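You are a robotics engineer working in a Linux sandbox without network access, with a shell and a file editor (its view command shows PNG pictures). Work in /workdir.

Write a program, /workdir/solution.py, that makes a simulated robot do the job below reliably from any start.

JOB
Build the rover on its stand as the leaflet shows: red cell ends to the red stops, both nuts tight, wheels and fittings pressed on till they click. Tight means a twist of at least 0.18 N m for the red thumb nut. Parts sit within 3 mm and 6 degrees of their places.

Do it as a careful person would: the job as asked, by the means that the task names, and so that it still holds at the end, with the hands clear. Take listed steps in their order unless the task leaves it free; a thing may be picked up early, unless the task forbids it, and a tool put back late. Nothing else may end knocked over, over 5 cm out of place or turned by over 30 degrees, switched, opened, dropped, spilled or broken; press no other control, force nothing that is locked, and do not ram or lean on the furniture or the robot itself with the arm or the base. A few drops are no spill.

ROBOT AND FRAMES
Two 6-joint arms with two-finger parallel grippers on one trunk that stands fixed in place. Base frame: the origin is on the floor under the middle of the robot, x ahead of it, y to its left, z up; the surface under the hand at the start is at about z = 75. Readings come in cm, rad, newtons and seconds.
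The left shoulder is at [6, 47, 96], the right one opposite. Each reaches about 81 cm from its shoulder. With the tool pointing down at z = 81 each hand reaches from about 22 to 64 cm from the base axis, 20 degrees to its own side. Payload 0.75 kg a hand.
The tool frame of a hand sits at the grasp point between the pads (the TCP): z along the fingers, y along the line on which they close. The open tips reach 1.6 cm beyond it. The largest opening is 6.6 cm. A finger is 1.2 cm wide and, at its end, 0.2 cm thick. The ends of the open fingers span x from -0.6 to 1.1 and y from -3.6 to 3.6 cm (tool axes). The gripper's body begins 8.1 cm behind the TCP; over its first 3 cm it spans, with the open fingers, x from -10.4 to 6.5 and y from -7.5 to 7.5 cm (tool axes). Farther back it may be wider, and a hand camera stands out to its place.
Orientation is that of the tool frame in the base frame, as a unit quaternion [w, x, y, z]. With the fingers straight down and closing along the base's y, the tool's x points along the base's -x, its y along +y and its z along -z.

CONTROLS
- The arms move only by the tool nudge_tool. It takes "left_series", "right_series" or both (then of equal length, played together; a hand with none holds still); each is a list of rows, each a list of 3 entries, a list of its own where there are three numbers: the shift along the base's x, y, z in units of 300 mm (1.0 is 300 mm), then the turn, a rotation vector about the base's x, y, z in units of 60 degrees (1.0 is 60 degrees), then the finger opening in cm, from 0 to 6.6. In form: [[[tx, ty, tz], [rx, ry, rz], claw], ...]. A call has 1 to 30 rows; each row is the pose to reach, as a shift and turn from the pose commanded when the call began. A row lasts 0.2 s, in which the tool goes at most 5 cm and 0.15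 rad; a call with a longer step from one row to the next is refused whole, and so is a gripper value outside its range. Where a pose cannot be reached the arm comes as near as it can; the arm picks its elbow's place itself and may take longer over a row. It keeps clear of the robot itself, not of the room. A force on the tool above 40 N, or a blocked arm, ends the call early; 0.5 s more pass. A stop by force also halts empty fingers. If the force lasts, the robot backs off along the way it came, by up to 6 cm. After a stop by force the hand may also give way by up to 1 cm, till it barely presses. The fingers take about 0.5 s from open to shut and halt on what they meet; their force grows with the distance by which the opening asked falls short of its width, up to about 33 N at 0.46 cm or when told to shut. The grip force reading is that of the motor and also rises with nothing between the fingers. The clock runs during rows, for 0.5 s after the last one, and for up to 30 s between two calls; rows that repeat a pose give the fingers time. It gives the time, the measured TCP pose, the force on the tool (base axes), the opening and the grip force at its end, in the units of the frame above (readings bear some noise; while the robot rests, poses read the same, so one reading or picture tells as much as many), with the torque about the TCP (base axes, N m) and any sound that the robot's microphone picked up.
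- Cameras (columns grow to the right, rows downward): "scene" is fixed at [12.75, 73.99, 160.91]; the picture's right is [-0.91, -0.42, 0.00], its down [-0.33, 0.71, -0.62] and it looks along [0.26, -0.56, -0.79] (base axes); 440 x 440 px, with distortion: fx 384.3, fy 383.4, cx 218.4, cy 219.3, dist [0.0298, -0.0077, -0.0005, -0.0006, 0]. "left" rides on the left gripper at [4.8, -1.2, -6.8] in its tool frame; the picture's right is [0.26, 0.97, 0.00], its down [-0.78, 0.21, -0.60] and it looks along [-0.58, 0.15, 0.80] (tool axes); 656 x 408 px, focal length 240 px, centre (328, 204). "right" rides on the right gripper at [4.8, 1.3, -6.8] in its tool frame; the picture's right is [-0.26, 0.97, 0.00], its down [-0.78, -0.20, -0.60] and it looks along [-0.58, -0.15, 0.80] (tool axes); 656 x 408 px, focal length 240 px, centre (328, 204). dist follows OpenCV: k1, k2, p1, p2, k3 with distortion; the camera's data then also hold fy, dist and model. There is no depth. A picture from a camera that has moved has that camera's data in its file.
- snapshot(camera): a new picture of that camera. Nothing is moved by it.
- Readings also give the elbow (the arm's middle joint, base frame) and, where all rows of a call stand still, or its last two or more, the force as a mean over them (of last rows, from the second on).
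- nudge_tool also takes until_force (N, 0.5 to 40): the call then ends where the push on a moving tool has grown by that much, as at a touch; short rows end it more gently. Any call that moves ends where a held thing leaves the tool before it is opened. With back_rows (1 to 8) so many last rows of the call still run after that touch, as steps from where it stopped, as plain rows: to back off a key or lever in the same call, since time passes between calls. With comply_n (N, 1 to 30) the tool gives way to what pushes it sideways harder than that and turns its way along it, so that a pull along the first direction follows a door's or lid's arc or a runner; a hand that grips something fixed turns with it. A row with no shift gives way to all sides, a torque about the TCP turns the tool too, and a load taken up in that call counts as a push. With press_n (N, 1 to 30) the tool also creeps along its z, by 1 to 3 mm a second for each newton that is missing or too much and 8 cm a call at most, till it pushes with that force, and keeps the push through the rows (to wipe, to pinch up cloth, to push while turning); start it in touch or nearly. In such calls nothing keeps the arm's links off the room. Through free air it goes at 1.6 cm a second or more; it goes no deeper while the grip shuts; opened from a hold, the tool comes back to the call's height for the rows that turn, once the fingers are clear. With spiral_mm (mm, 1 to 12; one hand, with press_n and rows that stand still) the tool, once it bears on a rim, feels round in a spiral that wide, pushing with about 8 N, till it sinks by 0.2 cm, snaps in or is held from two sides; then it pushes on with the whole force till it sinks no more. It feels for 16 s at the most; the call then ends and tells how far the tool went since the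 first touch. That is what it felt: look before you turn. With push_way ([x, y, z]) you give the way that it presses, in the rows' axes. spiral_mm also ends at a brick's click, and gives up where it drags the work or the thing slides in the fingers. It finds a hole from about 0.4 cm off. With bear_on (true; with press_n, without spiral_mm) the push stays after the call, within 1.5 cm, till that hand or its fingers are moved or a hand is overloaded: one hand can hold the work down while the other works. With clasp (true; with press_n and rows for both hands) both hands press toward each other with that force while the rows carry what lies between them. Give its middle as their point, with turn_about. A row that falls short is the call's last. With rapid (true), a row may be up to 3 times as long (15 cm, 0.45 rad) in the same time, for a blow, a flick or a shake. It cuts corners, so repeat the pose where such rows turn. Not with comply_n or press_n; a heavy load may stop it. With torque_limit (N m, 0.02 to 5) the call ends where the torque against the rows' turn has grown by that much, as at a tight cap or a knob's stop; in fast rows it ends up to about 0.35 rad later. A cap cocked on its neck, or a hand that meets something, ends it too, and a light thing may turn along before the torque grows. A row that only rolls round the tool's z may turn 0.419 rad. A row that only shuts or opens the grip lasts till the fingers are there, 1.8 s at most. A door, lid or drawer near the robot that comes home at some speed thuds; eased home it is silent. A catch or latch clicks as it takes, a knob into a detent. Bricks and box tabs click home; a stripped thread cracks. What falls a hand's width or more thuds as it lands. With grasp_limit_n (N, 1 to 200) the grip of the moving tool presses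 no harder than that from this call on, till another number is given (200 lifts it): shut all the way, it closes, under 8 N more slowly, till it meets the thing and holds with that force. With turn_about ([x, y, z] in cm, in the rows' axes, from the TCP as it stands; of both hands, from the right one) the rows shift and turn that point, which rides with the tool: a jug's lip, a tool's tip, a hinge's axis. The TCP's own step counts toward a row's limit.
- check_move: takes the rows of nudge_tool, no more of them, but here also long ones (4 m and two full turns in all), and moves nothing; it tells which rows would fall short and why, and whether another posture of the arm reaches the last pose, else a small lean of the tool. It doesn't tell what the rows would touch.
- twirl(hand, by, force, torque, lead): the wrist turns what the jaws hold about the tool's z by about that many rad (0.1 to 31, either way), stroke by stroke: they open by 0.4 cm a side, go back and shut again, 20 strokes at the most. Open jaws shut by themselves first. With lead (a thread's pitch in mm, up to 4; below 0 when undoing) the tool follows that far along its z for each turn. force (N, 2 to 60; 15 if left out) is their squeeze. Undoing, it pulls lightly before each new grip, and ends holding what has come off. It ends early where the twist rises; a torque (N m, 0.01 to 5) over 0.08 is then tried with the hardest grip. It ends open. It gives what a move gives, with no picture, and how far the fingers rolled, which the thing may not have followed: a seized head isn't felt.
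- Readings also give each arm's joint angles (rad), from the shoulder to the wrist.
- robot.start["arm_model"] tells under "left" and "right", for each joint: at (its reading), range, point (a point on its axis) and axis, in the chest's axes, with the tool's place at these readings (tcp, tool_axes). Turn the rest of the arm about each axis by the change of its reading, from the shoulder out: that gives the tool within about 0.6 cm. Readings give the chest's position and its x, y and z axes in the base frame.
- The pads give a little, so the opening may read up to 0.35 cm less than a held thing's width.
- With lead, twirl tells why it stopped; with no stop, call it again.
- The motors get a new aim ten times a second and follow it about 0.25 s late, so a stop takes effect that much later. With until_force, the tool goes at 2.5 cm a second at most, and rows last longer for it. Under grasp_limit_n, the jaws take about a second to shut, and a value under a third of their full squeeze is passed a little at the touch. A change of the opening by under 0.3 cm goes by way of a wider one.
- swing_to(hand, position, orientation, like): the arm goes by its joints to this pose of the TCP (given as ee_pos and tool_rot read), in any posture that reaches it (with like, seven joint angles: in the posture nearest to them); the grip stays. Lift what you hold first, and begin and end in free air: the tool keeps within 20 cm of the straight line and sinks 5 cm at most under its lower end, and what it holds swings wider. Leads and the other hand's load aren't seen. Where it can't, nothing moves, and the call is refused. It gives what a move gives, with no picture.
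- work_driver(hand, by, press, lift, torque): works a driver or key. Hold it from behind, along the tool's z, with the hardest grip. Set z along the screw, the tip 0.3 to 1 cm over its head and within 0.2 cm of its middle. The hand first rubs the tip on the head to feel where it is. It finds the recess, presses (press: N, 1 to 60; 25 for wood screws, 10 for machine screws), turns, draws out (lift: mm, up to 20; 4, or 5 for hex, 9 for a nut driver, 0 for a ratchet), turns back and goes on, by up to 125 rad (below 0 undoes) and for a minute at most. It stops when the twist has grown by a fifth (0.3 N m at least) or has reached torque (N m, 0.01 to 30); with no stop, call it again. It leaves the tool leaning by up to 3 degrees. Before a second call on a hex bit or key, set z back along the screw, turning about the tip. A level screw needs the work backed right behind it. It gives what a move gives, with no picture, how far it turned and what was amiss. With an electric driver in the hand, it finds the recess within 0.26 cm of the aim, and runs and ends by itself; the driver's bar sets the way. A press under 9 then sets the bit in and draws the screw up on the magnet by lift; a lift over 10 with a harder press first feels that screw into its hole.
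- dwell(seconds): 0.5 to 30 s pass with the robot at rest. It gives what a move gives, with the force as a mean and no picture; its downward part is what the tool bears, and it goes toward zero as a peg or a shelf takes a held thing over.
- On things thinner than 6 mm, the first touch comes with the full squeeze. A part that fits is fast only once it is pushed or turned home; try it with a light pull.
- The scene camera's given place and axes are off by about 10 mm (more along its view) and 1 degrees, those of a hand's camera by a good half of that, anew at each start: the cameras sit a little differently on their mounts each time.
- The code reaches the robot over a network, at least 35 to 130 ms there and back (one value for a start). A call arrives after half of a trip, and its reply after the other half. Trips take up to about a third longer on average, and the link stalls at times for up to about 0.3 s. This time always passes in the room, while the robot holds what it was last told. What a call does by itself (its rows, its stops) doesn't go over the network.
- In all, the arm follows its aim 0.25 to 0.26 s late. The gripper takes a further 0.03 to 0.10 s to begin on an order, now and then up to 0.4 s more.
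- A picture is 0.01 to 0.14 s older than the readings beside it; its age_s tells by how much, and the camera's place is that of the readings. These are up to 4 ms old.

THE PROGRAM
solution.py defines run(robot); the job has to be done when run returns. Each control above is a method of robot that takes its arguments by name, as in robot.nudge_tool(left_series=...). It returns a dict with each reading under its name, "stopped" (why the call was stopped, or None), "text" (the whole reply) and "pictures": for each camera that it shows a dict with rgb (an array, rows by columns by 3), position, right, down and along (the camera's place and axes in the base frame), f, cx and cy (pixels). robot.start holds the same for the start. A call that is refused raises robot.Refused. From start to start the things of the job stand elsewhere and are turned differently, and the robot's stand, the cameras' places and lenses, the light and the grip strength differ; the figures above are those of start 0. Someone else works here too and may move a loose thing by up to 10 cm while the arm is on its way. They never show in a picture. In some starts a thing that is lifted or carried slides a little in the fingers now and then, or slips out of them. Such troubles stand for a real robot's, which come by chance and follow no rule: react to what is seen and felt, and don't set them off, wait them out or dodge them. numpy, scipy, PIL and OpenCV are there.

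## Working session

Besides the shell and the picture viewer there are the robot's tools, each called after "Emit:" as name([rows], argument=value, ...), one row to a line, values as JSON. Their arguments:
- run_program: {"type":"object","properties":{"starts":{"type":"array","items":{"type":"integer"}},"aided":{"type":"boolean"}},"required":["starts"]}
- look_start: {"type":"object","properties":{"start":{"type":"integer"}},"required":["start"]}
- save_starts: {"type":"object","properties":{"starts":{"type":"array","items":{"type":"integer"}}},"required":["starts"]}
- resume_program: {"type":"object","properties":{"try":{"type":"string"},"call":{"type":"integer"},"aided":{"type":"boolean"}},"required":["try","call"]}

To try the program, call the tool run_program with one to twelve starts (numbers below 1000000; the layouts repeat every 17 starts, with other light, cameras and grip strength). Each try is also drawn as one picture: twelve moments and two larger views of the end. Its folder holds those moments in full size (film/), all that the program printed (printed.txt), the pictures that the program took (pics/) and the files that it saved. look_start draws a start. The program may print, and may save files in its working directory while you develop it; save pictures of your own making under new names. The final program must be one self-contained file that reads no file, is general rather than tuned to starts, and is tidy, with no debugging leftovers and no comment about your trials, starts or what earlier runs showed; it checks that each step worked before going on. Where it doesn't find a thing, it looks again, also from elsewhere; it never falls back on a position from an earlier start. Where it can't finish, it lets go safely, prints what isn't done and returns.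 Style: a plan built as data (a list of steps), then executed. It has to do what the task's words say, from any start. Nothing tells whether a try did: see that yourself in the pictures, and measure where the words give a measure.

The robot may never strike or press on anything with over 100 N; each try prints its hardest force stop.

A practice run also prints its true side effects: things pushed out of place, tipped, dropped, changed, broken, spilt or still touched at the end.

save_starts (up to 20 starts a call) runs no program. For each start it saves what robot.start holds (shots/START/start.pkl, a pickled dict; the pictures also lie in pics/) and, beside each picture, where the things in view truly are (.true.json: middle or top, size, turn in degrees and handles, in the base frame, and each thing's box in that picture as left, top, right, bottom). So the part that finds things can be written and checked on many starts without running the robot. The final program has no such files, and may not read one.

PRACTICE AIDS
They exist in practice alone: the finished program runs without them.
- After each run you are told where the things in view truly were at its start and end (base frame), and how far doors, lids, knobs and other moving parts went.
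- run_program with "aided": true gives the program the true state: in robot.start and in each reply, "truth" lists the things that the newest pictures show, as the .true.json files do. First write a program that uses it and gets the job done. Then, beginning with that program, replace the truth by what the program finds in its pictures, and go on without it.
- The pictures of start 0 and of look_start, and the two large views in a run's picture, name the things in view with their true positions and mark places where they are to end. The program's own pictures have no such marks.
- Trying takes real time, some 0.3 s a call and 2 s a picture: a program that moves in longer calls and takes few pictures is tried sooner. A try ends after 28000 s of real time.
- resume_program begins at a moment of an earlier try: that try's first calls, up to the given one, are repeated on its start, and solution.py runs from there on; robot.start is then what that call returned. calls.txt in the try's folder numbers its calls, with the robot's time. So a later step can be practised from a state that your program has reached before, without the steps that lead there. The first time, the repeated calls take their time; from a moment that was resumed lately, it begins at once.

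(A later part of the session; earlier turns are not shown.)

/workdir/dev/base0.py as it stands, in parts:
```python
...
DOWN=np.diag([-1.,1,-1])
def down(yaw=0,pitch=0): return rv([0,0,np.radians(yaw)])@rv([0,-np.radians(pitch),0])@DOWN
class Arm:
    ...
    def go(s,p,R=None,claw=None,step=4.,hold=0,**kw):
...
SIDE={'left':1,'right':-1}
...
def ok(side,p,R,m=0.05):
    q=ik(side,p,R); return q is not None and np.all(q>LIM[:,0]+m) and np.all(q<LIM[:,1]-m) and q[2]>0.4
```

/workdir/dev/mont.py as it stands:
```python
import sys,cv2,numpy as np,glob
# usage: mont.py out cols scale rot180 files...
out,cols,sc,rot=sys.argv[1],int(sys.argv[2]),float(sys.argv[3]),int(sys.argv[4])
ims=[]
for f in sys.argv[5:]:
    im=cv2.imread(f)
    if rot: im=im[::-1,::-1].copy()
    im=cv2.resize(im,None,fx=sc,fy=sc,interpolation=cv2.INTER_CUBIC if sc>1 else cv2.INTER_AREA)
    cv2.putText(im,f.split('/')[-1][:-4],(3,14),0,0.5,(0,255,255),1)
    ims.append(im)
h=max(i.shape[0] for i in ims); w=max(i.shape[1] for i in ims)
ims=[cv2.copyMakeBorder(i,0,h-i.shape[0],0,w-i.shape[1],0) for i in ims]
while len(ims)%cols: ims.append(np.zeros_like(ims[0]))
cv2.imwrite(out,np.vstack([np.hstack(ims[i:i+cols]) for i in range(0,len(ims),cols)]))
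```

Emit:
run_program(starts=[2])

```text
start 2: the program ran to its end; ended at 34 s after 37 calls; force stops 0; side effects: none; picture: runs/005_start2/film.png
truly, at the start (base frame, cm): build stand middle [47.5, 20.0, 76.8], turned -90.0 degrees; orange chassis middle [47.4, 56.3, 77.4], turned -90.0 degrees; blue deck middle [50.6, 37.6, 77.7], turned -158.0 degrees; gear motor middle [48.1, -0.7, 76.6], turned -172.0 degrees; gear motor middle [48.1, -9.9, 76.6], turned -172.0 degrees; gear motor middle [42.7, -0.7, 76.6], turned -172.0 degrees; gear motor middle [42.7, -9.9, 76.6], turned -172.0 degrees; teal cell middle [48.1, -18.9, 76.3], turned -160.0 degrees; teal cell middle [42.7, -18.9, 76.3], turned -160.0 degrees; rover wheel middle [55.1, 0.8, 78.4], turned -103.0 degrees; rover wheel middle [55.1, -5.9, 78.4], turned -103.0 degrees; rover wheel middle [55.1, -12.6, 78.4], turned -103.0 degrees; rover wheel middle [55.1, -19.3, 78.4], turned -103.0 degrees; red thumb nut middle [28.1, 31.3, 75.8], turned -119.0 degrees; red thumb nut middle [34.9, 13.8, 75.8], turned 72.0 degrees; white bumper middle [32.1, 53.9, 76.7], turned -105.0 degrees
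truly, at the end (base frame, cm): build stand middle [47.5, 20.0, 76.8], turned -90.0 degrees; orange chassis middle [47.4, 56.3, 77.4], turned -90.0 degrees; blue deck middle [50.6, 37.6, 77.7], turned -158.0 degrees; gear motor middle [48.1, -0.7, 76.6], turned -172.0 degrees; gear motor middle [48.1, -9.9, 76.6], turned -172.0 degrees; gear motor middle [42.7, -0.7, 76.6], turned -172.0 degrees; gear motor middle [42.7, -9.9, 76.6], turned -172.0 degrees; teal cell middle [48.1, -18.9, 76.3], turned -160.0 degrees; teal cell middle [42.7, -18.9, 76.3], turned -160.0 degrees; rover wheel middle [55.1, 0.8, 78.4], turned -103.0 degrees; rover wheel middle [55.1, -5.9, 78.4], turned -103.0 degrees; rover wheel middle [55.1, -12.6, 78.4], turned -103.0 degrees; rover wheel middle [55.1, -19.3, 78.4], turned -103.0 degrees; red thumb nut middle [28.1, 31.3, 75.8], turned -119.0 degrees; red thumb nut middle [34.9, 13.8, 75.8], turned 72.0 degrees; green rover board middle [35.0, 7.0, 76.1], turned -91.0 degrees
6 20 11.829584725269855 [81.14421154 46.83384411 95.88997957] 10.969856622993106
[80.92, 46.22, 95.98] None
16 20 12.224627761507552 [82.1420255  36.79624017 95.58373048] 10.979409139822335
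[81.86, 35.97, 94.98] None
26 20 13.265471557015024 [83.16847044 28.41144252 95.47252669] 11.583830706225124
[82.51, 28.18, 95.1] None
37 20 19.280956329611804 [79.64193529 18.25994964 95.86884915] 16.823328928803676
[78.96, 18.47, 94.92] None
37 12 16.006708030152495 [77.93375903 16.76629956 89.70051001] 14.355018934849022
[77.22, 17.03, 88.87] None
26 12 12.014112454989693 [79.7905853  25.84888223 90.08735004] 11.584403490146595
[78.98, 26.07, 89.08] None
16 12 12.135495445221443 [78.24706318 36.78272201 89.98568946] 11.959603663176921
[77.24, 36.87, 89.19] None
6 12 12.29531988665566 [76.71055176 45.71015349 89.84242422] 11.95604678303724
[75.94, 45.45, 89.23] None
6 4.5 12.42432455175566 [73.48901557 45.01392286 84.7341904 ] 12.23409501752318
[72.59, 44.97, 84.25] None
16 4.5 12.547758181564243 [74.53896103 35.31351006 84.42886972] 12.512649356498953
[73.42, 35.48, 83.84] None
26 4.5 12.760697848910517 [76.21232174 26.49508023 84.91845333] 12.726640912818556
[75.36, 26.64, 84.24] None
37 4.5 15.595712176360994 [74.60527678 15.00803207 85.65735465] 14.973639284683566
[73.63, 15.38, 84.76] None
```

```bash
cd /workdir; python3 - <<'EOF'
import glob,cv2,numpy as np
fs=sorted(glob.glob('runs/005_start2/pics/*left.png'))[1:]
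order=[0,1,2,3,7,6,5,4,8,9,10,11]
ims=[]
for i in order:
    im=cv2.imread(fs[i])[::-1,::-1]
    ims.append(cv2.resize(im[170:408,170:470],None,fx=2.6,fy=2.6,interpolation=cv2.INTER_CUBIC))
for k in range(3):
    a=ims[4*k:4*k+4]
    cv2.imwrite(f'leaf{k}.png',np.vstack([np.hstack(a[:2]),np.hstack(a[2:])]))
EOF
```

```text
(no output)
```

View /workdir/leaf0.png

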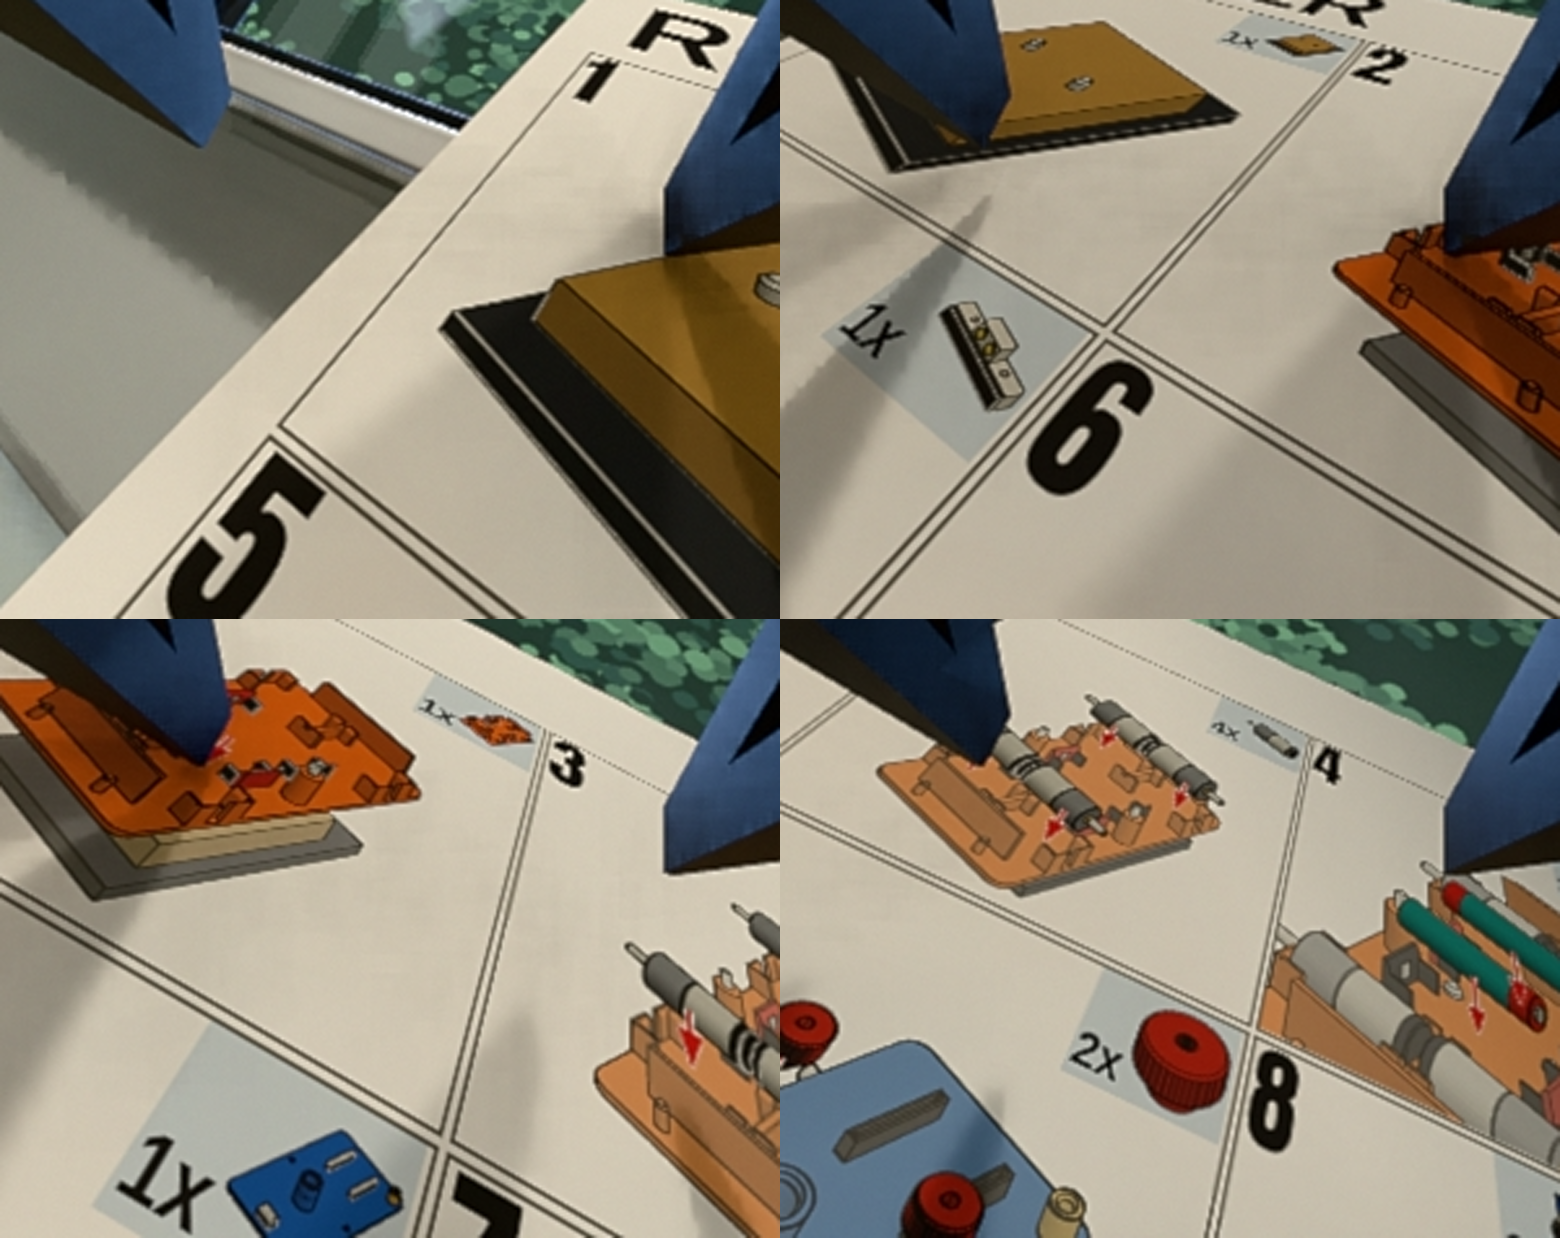

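View /workdir/leaf1.png

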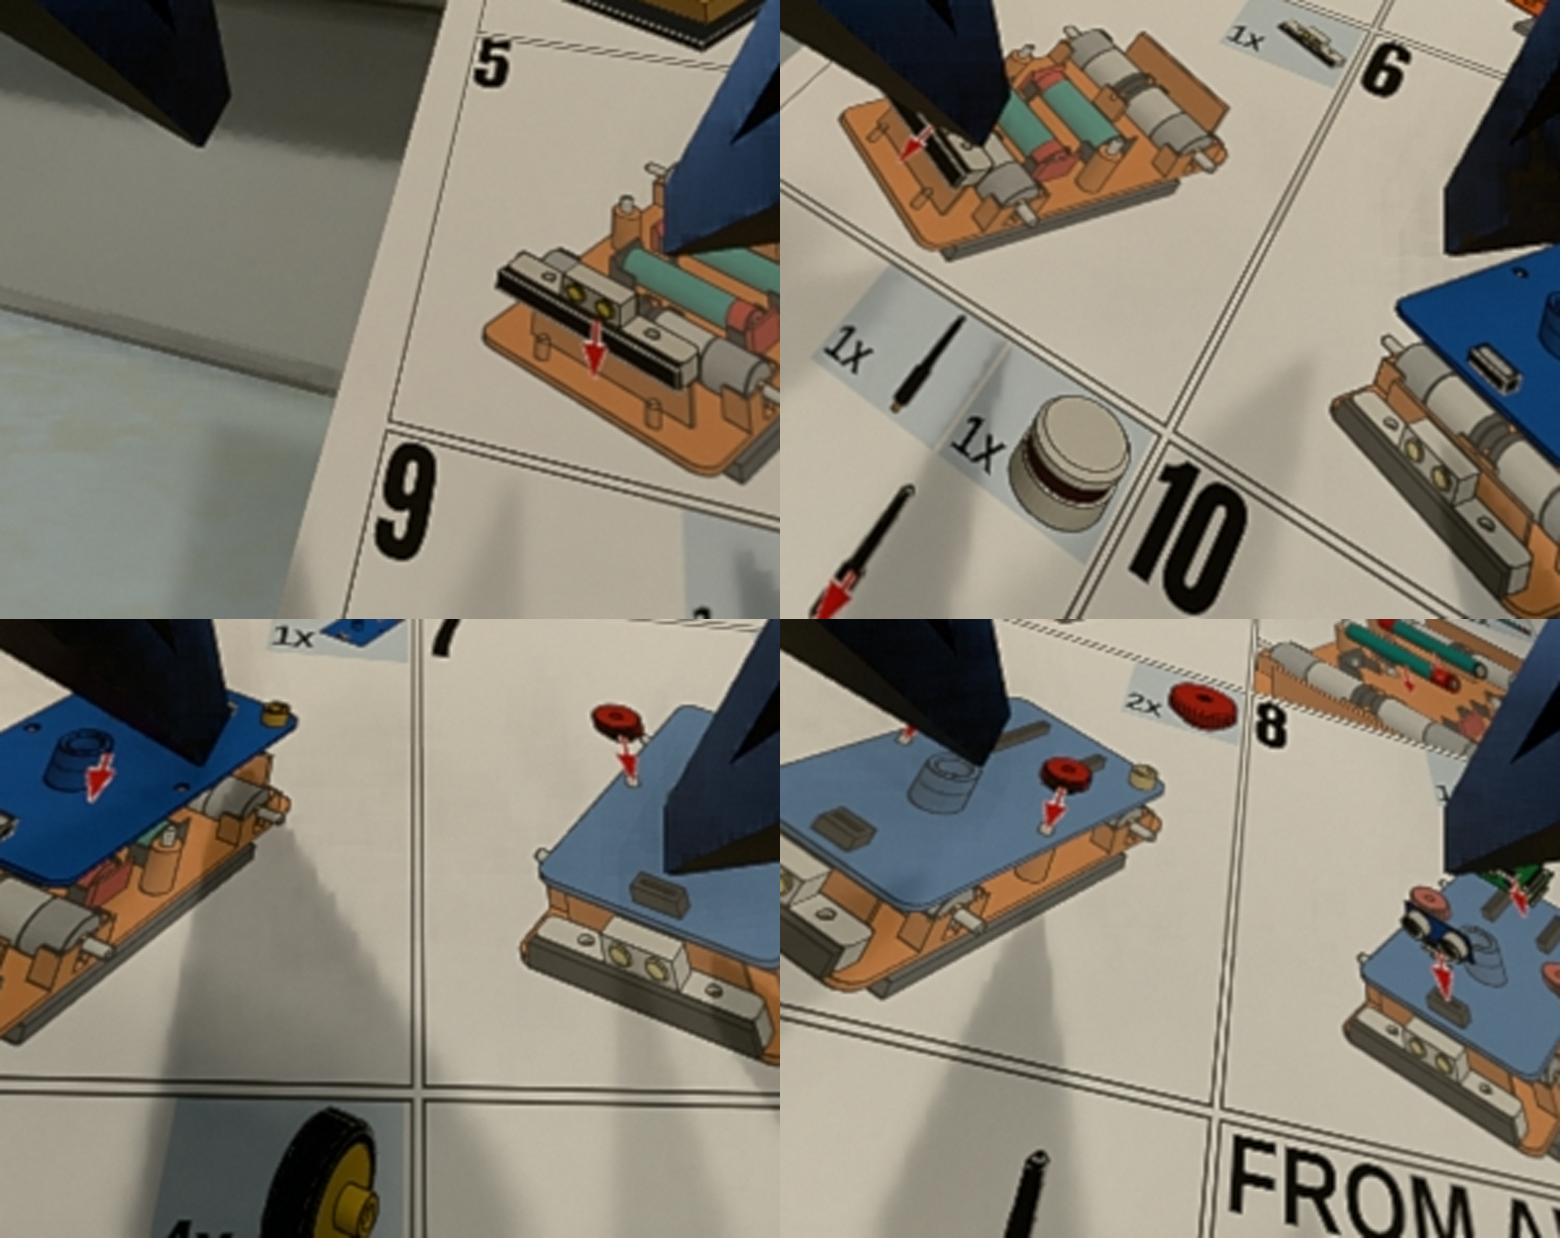

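View /workdir/leaf2.png

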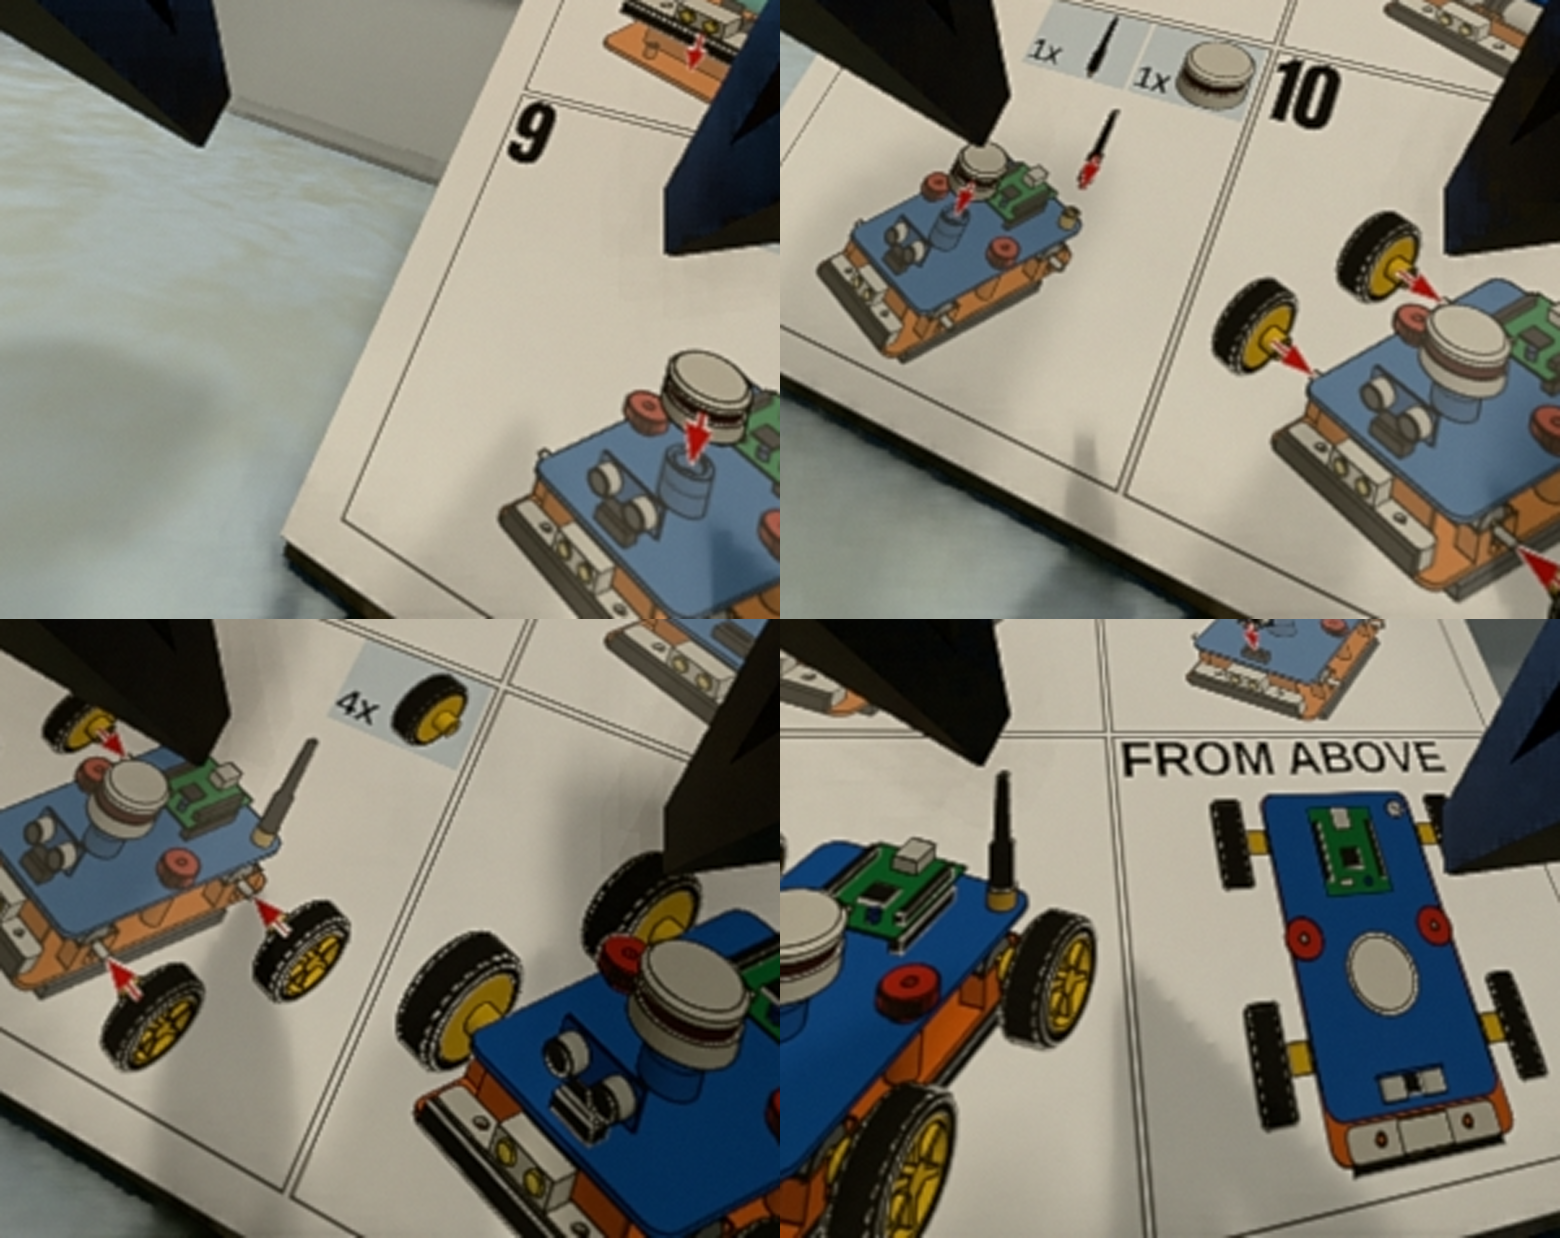

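```bash
cd /workdir; cat >> dev/base0.py <<'EOF'
CAM={'left':np.array([4.8,-1.2,-6.8]),'right':np.array([4.8,1.3,-6.8])}
def viewpose(side,T,d,az,el,aim=(-0.30,0.0,1)):
    """tool pose whose camera sees T from azimuth az (direction of view), el degrees below the horizon"""
    R=down(az,90-el-np.degrees(np.arctan(-aim[0])))
    dirc=R@np.array([aim[0],0.12*SIDE[side],1.]); dirc/=np.linalg.norm(dirc)
    return np.array(T)-dirc*d-R@CAM[side],R
EOF
cat dev/base0.py > solution.py; cat >> solution.py <<'EOF'
def run(robot):
    A={s:Arm(robot,s) for s in SIDE}; log=[]
    def look(side,T,d,az,el,name):
        p,R=viewpose(side,T,d,az,el)
        if not ok(side,p,R): print('skip',name,az,el); return
        a=A[side]; a.go(p+[0,0,3],R); r=a.go(p,R)
        s=robot.snapshot(camera=side); log.append((name,side,r,s))
        print(name,az,el,r['stopped'],[t['name'] for t in s['truth']['things']] if isinstance(s.get('truth'),dict) else s.get('truth'))
    A['left'].go([40,40,105])
    for az,el in [(0,80),(0,50),(90,55),(-90,55),(-45,50),(45,50),(-130,60)]:
        look('left',[47.4,56.3,77],17,az,el,'chassis')
    for c in ([47.4,56.3,77],[53,56.3,77],[41,56.3,77]):
      for az,el in [(0,85),(70,60),(-70,60)]:
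        look('left',c,13,az,el,'chassis')
    for az,el in [(-20,80),(-20,45),(60,55),(-100,55)]:
        look('left',[50.6,37.6,77],16,az,el,'deck')
    for az,el in [(0,80),(0,50),(-70,50)]:
        look('left',[47.5,20,78],14,az,el,'stand')
    for az,el in [(0,85),(0,50),(90,55),(-90,55)]:
        look('left',[32.1,53.9,77],12.5,az,el,'bumper')
    for az,el in [(0,85),(-30,50)]:
        look('left',[28.1,31.3,76],12,az,el,'nut')
    for az,el in [(0,85),(0,50),(-90,50),(-50,45)]:
        look('left',[35,7,76],12.5,az,el,'board')
    for az,el in [(0,85),(0,50),(-90,50),(-50,45)]:
        look('left',[41,11,76],12.5,az,el,'sensor')
    A['left'].go([35,40,105],DOWN)
    for c,n in (([45,-10,76.5],'motor'),([45,-19,76.5],'cell'),([55,-16,78],'wheel'),([33,-18,78],'ant'),([37,-26,77],'lidar'),([35,-8,76],'holder')):
      for az,el in [(20,85),(0,50),(90,50),(40,45)]:
        look('right',c,14.5,az,el,n)
    pickle.dump(log,open('log.pkl','wb'))
EOF
```

```text
(no output)
```

Emit:
run_program(starts=[2], aided=true)

```text
start 2: the program ran to its end; ended at 216 s after 182 calls; force stops 0; side effects: none; picture: runs/006_start2/film.png
truly, at the start (base frame, cm): build stand middle [47.5, 20.0, 76.8], turned -90.0 degrees; orange chassis middle [47.4, 56.3, 77.4], turned -90.0 degrees; blue deck middle [50.6, 37.6, 77.7], turned -158.0 degrees; gear motor middle [48.1, -0.7, 76.6], turned -172.0 degrees; gear motor middle [48.1, -9.9, 76.6], turned -172.0 degrees; gear motor middle [42.7, -0.7, 76.6], turned -172.0 degrees; gear motor middle [42.7, -9.9, 76.6], turned -172.0 degrees; teal cell middle [48.1, -18.9, 76.3], turned -160.0 degrees; teal cell middle [42.7, -18.9, 76.3], turned -160.0 degrees; rover wheel middle [55.1, 0.8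, 78.4], turned -103.0 degrees; rover wheel middle [55.1, -5.9, 78.4], turned -103.0 degrees; rover wheel middle [55.1, -12.6, 78.4], turned -103.0 degrees; rover wheel middle [55.1, -19.3, 78.4], turned -103.0 degrees; red thumb nut middle [28.1, 31.3, 75.8], turned -119.0 degrees; red thumb nut middle [34.9, 13.8, 75.8], turned 72.0 degrees; white bumper middle [32.1, 53.9, 76.7], turned -105.0 degrees
truly, at the end (base frame, cm): build stand middle [47.5, 20.0, 76.8], turned -90.0 degrees; orange chassis middle [47.4, 56.3, 77.4], turned -90.0 degrees; blue deck middle [50.6, 37.6, 77.7], turned -158.0 degrees; gear motor middle [48.1, -0.7, 76.6], turned -173.0 degrees; gear motor middle [48.1, -9.9, 76.6], turned -173.0 degrees; gear motor middle [42.7, -0.7, 76.6], turned -173.0 degrees; gear motor middle [42.7, -9.9, 76.6], turned -173.0 degrees; teal cell middle [48.1, -18.9, 76.3], turned -161.0 degrees; teal cell middle [42.7, -18.9, 76.3], turned -161.0 degrees; rover wheel middle [55.1, 0.8, 78.4], turned -104.0 degrees; rover wheel middle [55.1, -5.9, 78.4], turned -104.0 degrees; rover wheel middle [55.1, -12.6, 78.4], turned -104.0 degrees; rover wheel middle [55.1, -19.3, 78.4], turned -104.0 degrees; red thumb nut middle [28.1, 31.3, 75.8], turned -119.0 degrees; red thumb nut middle [34.9, 13.8, 75.8], turned 72.0 degrees; white bumper middle [32.1, 53.9, 76.7], turned -105.0 degrees
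aw': -119.0, 'tilt': 0, 'foot_top_z': [75.0, 76.6]}, {'name': 'red thumb nut', 'centre': [34.9, 13.8, 75.8], 'size': [2.6, 2.6, 1.6], 'yaw': 72.0, 'tilt': 0, 'foot_top_z': [75.0, 76.6]}, {'name': 'white bumper', 'centre': [32.1, 53.9, 76.7], 'size': [9.6, 2.2, 2.7], 'yaw': -105.0, 'tilt': 0, 'foot_top_z': [75.4, 78.1]}]
holder 40 45 None [{'name': 'build stand', 'centre': [47.5, 20.0, 76.8], 'size': [10.0, 15.0, 3.6], 'yaw': -90.0, 'tilt': 0, 'foot_top_z': [75.0, 78.6]}, {'name': 'orange chassis', 'centre': [47.4, 56.3, 77.4], 'size': [11.6, 20.9, 4.0], 'yaw': -90.0, 'tilt': 0, 'foot_top_z': [75.4, 79.4]}, {'name': 'blue deck', 'centre': [50.6, 37.6, 77.7], 'size': [11.2, 19.0, 3.0], 'yaw': -158.0, 'tilt': 0, 'foot_top_z': [76.2, 79.2]}, {'name': 'gear motor', 'centre': [48.1, -0.7, 76.6], 'size': [2.5, 2.5, 6.8], 'yaw': -173.0, 'tilt': 90, 'foot_top_z': [75.4, 77.9]}, {'name': 'gear motor', 'centre': [48.1, -9.9, 76.6], 'size': [2.5, 2.5, 6.8], 'yaw': -173.0, 'tilt': 90, 'foot_top_z': [75.4, 77.9]}, {'name': 'gear motor', 'centre': [42.7, -0.7, 76.6], 'size': [2.5, 2.5, 6.8], 'yaw': -173.0, 'tilt': 90, 'foot_top_z': [75.4, 77.9]}, {'name': 'gear motor', 'centre': [42.7, -9.9, 76.6], 'size': [2.5, 2.5, 6.8], 'yaw': -173.0, 'tilt': 90, 'foot_top_z': [75.4, 77.9]}, {'name': 'teal cell', 'centre': [48.1, -18.9, 76.3], 'size': [1.8, 1.8, 6.5], 'yaw': -161.0, 'tilt': 90, 'foot_top_z': [75.4, 77.2]}, {'name': 'teal cell', 'centre': [42.7, -18.9, 76.3], 'size': [1.8, 1.8, 6.5], 'yaw': -161.0, 'tilt': 90, 'foot_top_z': [75.4, 77.2]}, {'name': 'rover wheel', 'centre': [55.1, 0.8, 78.4], 'size': [5.9, 5.9, 3.4], 'yaw': -104.0, 'tilt': 90, 'foot_top_z': [75.4, 81.3]}, {'name': 'rover wheel', 'centre': [55.1, -5.9, 78.4], 'size': [5.9, 5.9, 3.4], 'yaw': -104.0, 'tilt': 90, 'foot_top_z':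 [75.4, 81.3]}, {'name': 'rover wheel', 'centre': [55.1, -12.6, 78.4], 'size': [5.9, 5.9, 3.4], 'yaw': -104.0, 'tilt': 90, 'foot_top_z': [75.4, 81.3]}, {'name': 'rover wheel', 'centre': [55.1, -19.3, 78.4], 'size': [5.9, 5.9, 3.4], 'yaw': -104.0, 'tilt': 90, 'foot_top_z': [75.4, 81.3]}, {'name': 'red thumb nut', 'centre': [34.9, 13.8, 75.8], 'size': [2.6, 2.6, 1.6], 'yaw': 72.0, 'tilt': 0, 'foot_top_z': [75.0, 76.6]}, {'name': 'white bumper', 'centre': [32.1, 53.9, 76.7], 'size': [9.6, 2.2, 2.7], 'yaw': -105.0, 'tilt': 0, 'foot_top_z': [75.4, 78.1]}, {'name': 'green rover board', 'centre': [35.0, 7.0, 76.1], 'size': [4.8, 6.0, 2.2], 'yaw': -91.0, 'tilt': 0, 'foot_top_z': [75.0, 77.2]}]
```

```bash
cd /workdir; ls runs runs/*/ | tail -12
```

```text
pics
printed.txt
solution.py

runs/006_start2/:
calls.txt
film
film.png
log.pkl
pics
printed.txt
solution.py
```

```bash
cd /workdir; python3 - <<'EOF'
import pickle,cv2,os
log=pickle.load(open('runs/006_start2/log.pkl','rb'))
os.makedirs('sv',exist_ok=True)
seen={}
for i,(name,side,r,s) in enumerate(log):
    cv2.imwrite(f'sv/{i:02d}_{name}.png',s['pictures'][side]['rgb'][:,:,::-1])
    for t in s['truth']['things']: seen[t['name']]=t
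for v in seen.values(): print(v)
print(s['truth'].keys(), r.keys())
EOF
ls sv; cat runs/006_start2/pics/003_left*.json | head -c 600; python3 dev/mont.py v.png 2 1.2 1 sv/0[0-5]*
```

```text
00_chassis.pngTraceback (most recent call last):
  File "<stdin>", line 7, in <module>
TypeError: list indices must be integers or slices, not str
cat: 'runs/006_start2/pics/003_left*.json': No such file or directory
```

View /workdir/v.png

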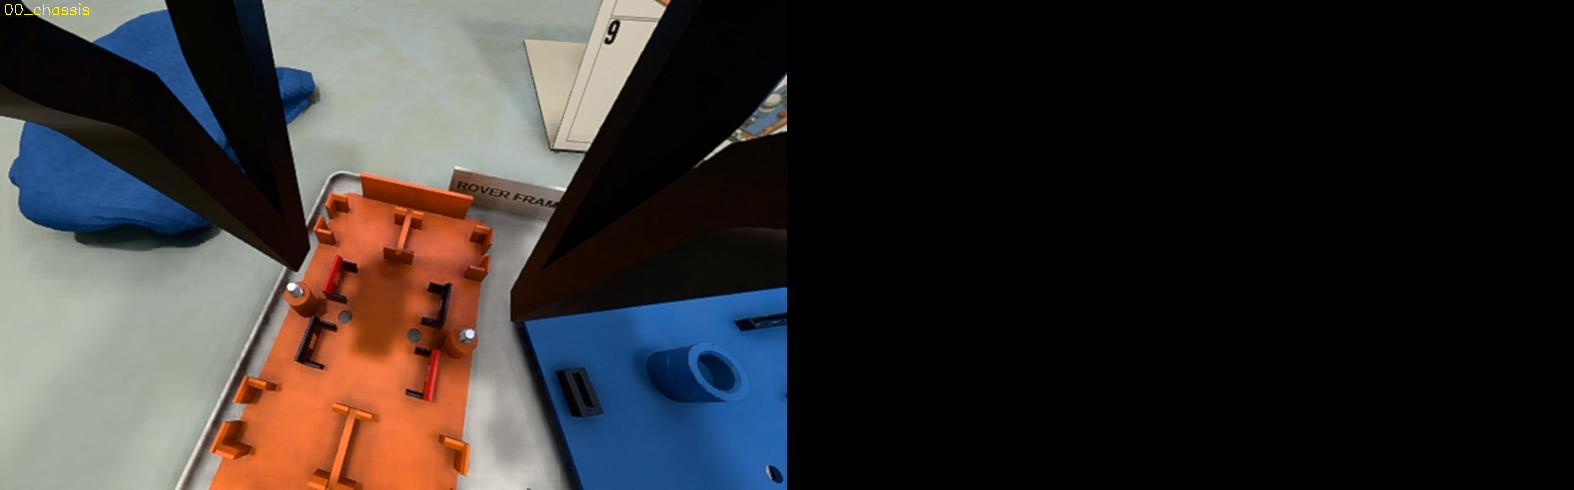

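```bash
cd /workdir; python3 - <<'EOF'
import pickle,cv2,os
log=pickle.load(open('runs/006_start2/log.pkl','rb'))
seen={}
for i,(name,side,r,s) in enumerate(log):
    cv2.imwrite(f'sv/{i:02d}_{name}.png',s['pictures'][side]['rgb'][:,:,::-1])
    for t in s['truth']+r['truth']: seen[t['name']]=t
for v in seen.values(): print(v)
print(s.keys())
EOF
ls sv | tr '\n' ' '; ls runs/006_start2/pics | head -9;  python3 dev/mont.py v.png 2 1.2 1 sv/0[1-6]*
```

```text
{'name': 'build stand', 'centre': [47.5, 20.0, 76.8], 'size': [10.0, 15.0, 3.6], 'yaw': -90.0, 'tilt': 0, 'foot_top_z': [75.0, 78.6]}
{'name': 'orange chassis', 'centre': [47.4, 56.3, 77.4], 'size': [11.6, 20.9, 4.0], 'yaw': -90.0, 'tilt': 0, 'foot_top_z': [75.4, 79.4]}
{'name': 'blue deck', 'centre': [50.6, 37.6, 77.7], 'size': [11.2, 19.0, 3.0], 'yaw': -158.0, 'tilt': 0, 'foot_top_z': [76.2, 79.2]}
{'name': 'gear motor', 'centre': [42.7, -9.9, 76.6], 'size': [2.5, 2.5, 6.8], 'yaw': -173.0, 'tilt': 90, 'foot_top_z': [75.4, 77.9]}
{'name': 'teal cell', 'centre': [42.7, -18.9, 76.3], 'size': [1.8, 1.8, 6.5], 'yaw': -161.0, 'tilt': 90, 'foot_top_z': [75.4, 77.2]}
{'name': 'rover wheel', 'centre': [55.1, -19.3, 78.4], 'size': [5.9, 5.9, 3.4], 'yaw': -104.0, 'tilt': 90, 'foot_top_z': [75.4, 81.3]}
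{'name': 'red thumb nut', 'centre': [34.9, 13.8, 75.8], 'size': [2.6, 2.6, 1.6], 'yaw': 72.0, 'tilt': 0, 'foot_top_z': [75.0, 76.6]}
{'name': 'white bumper', 'centre': [32.1, 53.9, 76.7], 'size': [9.6, 2.2, 2.7], 'yaw': -105.0, 'tilt': 0, 'foot_top_z': [75.4, 78.1]}
{'name': 'green rover board', 'centre': [35.0, 7.0, 76.1], 'size': [4.8, 6.0, 2.2], 'yaw': -91.0, 'tilt': 0, 'foot_top_z': [75.0, 77.2]}
dict_keys(['stopped', 'text', 'taken', 'truth', 'pictures'])
00_chassis.png 01_chassis.png 02_chassis.png 03_chassis.png 04_chassis.png 05_chassis.png 06_chassis.png 07_chassis.png 08_chassis.png 09_chassis.png 10_chassis.png 11_chassis.png 12_chassis.png 13_chassis.png 14_chassis.png 15_chassis.png 16_deck.png 17_deck.png 18_deck.png 19_deck.png 20_stand.png 21_stand.png 22_stand.png 23_bumper.png 24_bumper.png 25_bumper.png 26_bumper.png 27_nut.png 28_nut.png 29_board.png 30_board.png 31_board.png 32_board.png 33_sensor.png 34_sensor.png 35_sensor.png 36_sensor.png 37_motor.png 38_motor.png 39_motor.png 40_motor.png 41_cell.png 42_cell.png 43_cell.png 44_cell.png 45_wheel.png 46_wheel.png 47_wheel.png 48_ant.png 49_ant.png 50_ant.png 51_ant.png 52_lidar.png 53_lidar.png 54_lidar.png 55_lidar.png 56_holder.png 57_holder.png 58_holder.png 59_holder.png 000_left.json
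000_left.png
000_right.json
000_right.png
000_scene.json
000_scene.png
004_left.json
004_left.png
008_left.json
```

View /workdir/v.png

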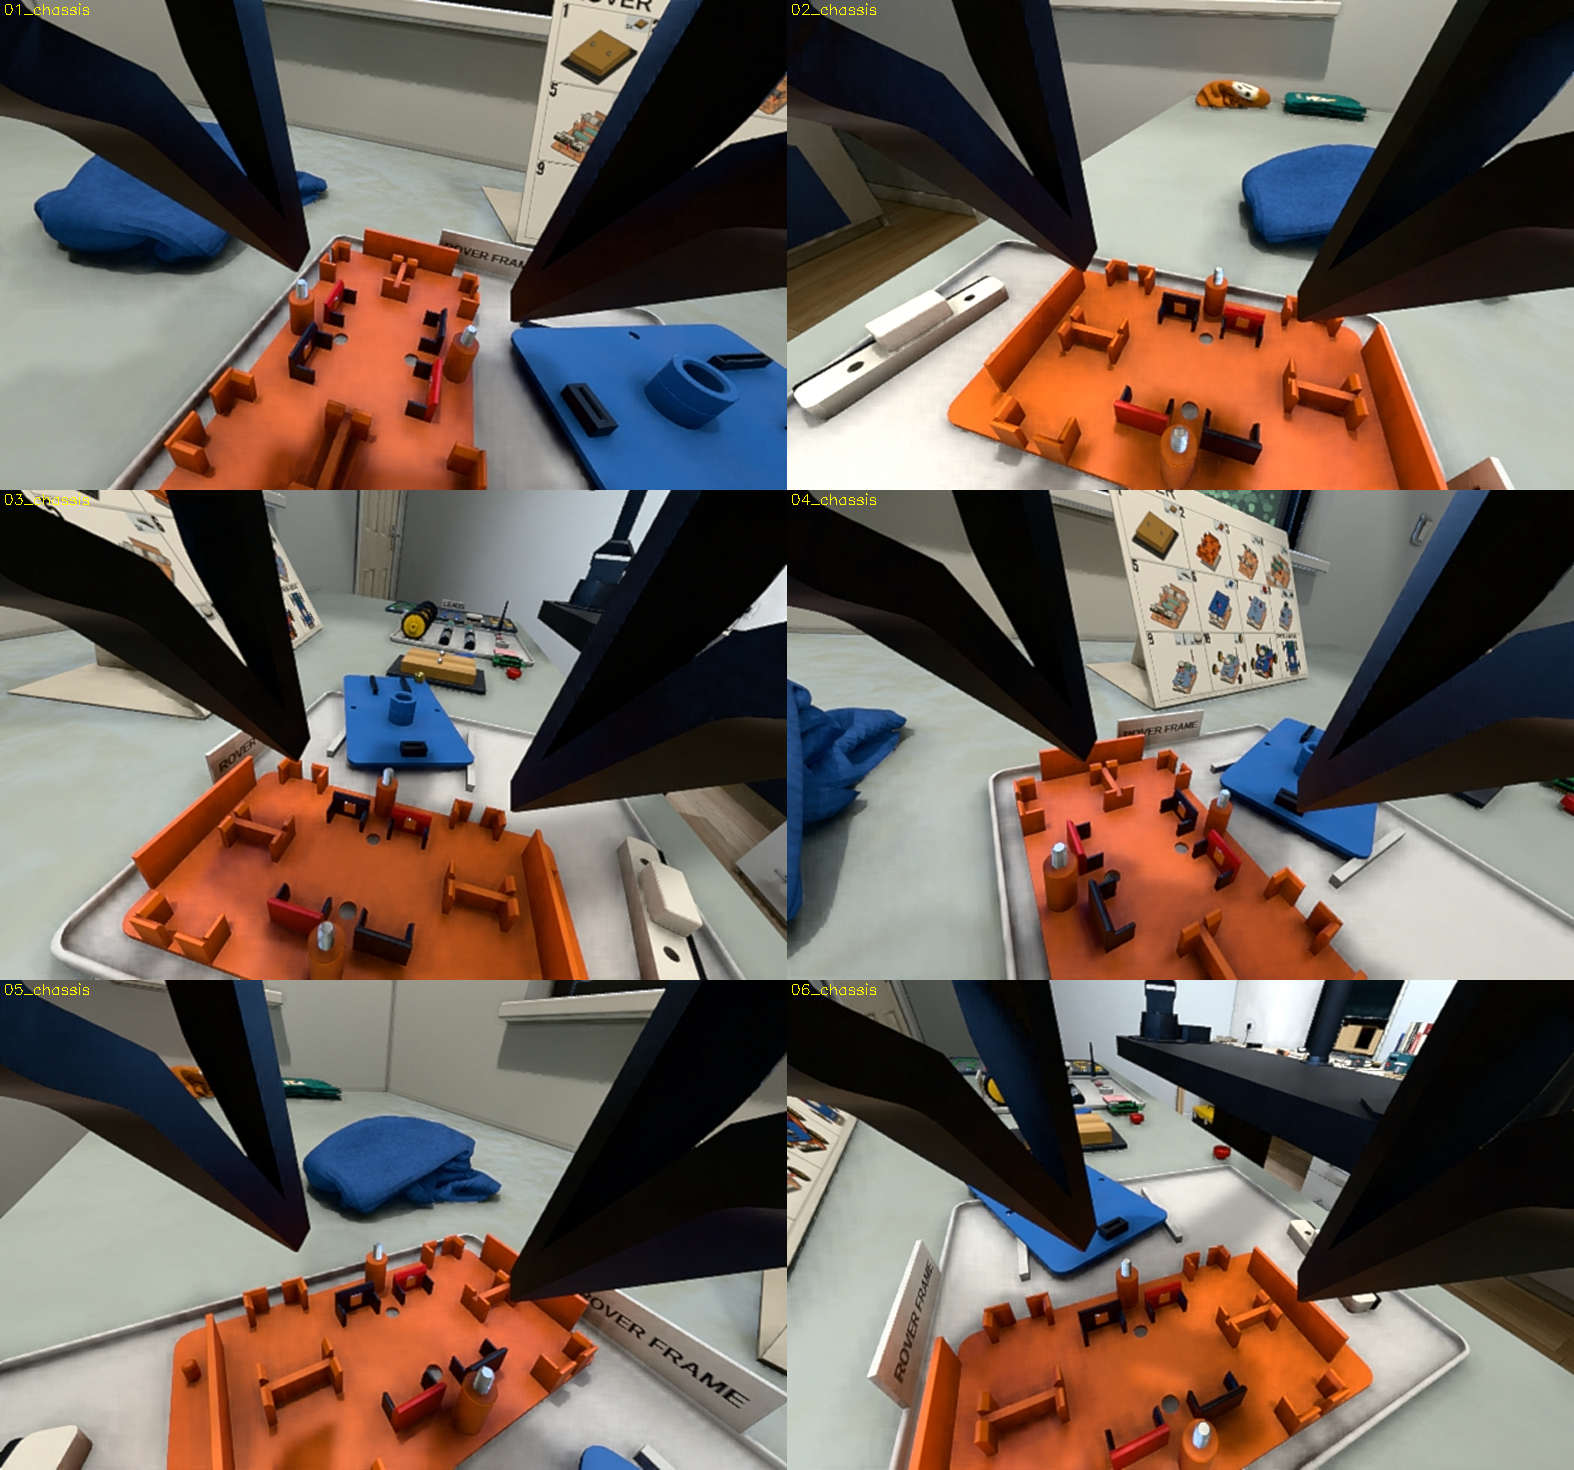

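```bash
cd /workdir; cat > dev/crop.py <<'EOF'
import sys,cv2,numpy as np
# usage: crop.py out cols scale x0 y0 x1 y1 files...   (coordinates in the 180-degree rotated picture)
out,cols,sc=sys.argv[1],int(sys.argv[2]),float(sys.argv[3]); x0,y0,x1,y1=map(int,sys.argv[4:8])
ims=[]
for f in sys.argv[8:]:
    im=cv2.imread(f)[::-1,::-1][y0:y1,x0:x1]
    im=cv2.resize(im,None,fx=sc,fy=sc,interpolation=cv2.INTER_CUBIC)
    cv2.putText(im,f.split('/')[-1][:-4],(3,14),0,0.5,(0,255,255),1); ims.append(im)
while len(ims)%cols: ims.append(np.zeros_like(ims[0]))
cv2.imwrite(out,np.vstack([np.hstack(ims[i:i+cols]) for i in range(0,len(ims),cols)]))
EOF
python3 dev/crop.py v.png 3 1.6 150 170 480 408 sv/1[6-9]* sv/2[0-7]*; python3 dev/crop.py v2.png 3 2.6 220 215 420 365 sv/28* sv/29* sv/3[0-6]* sv/5[2-4]*
```

```text
(no output)
```

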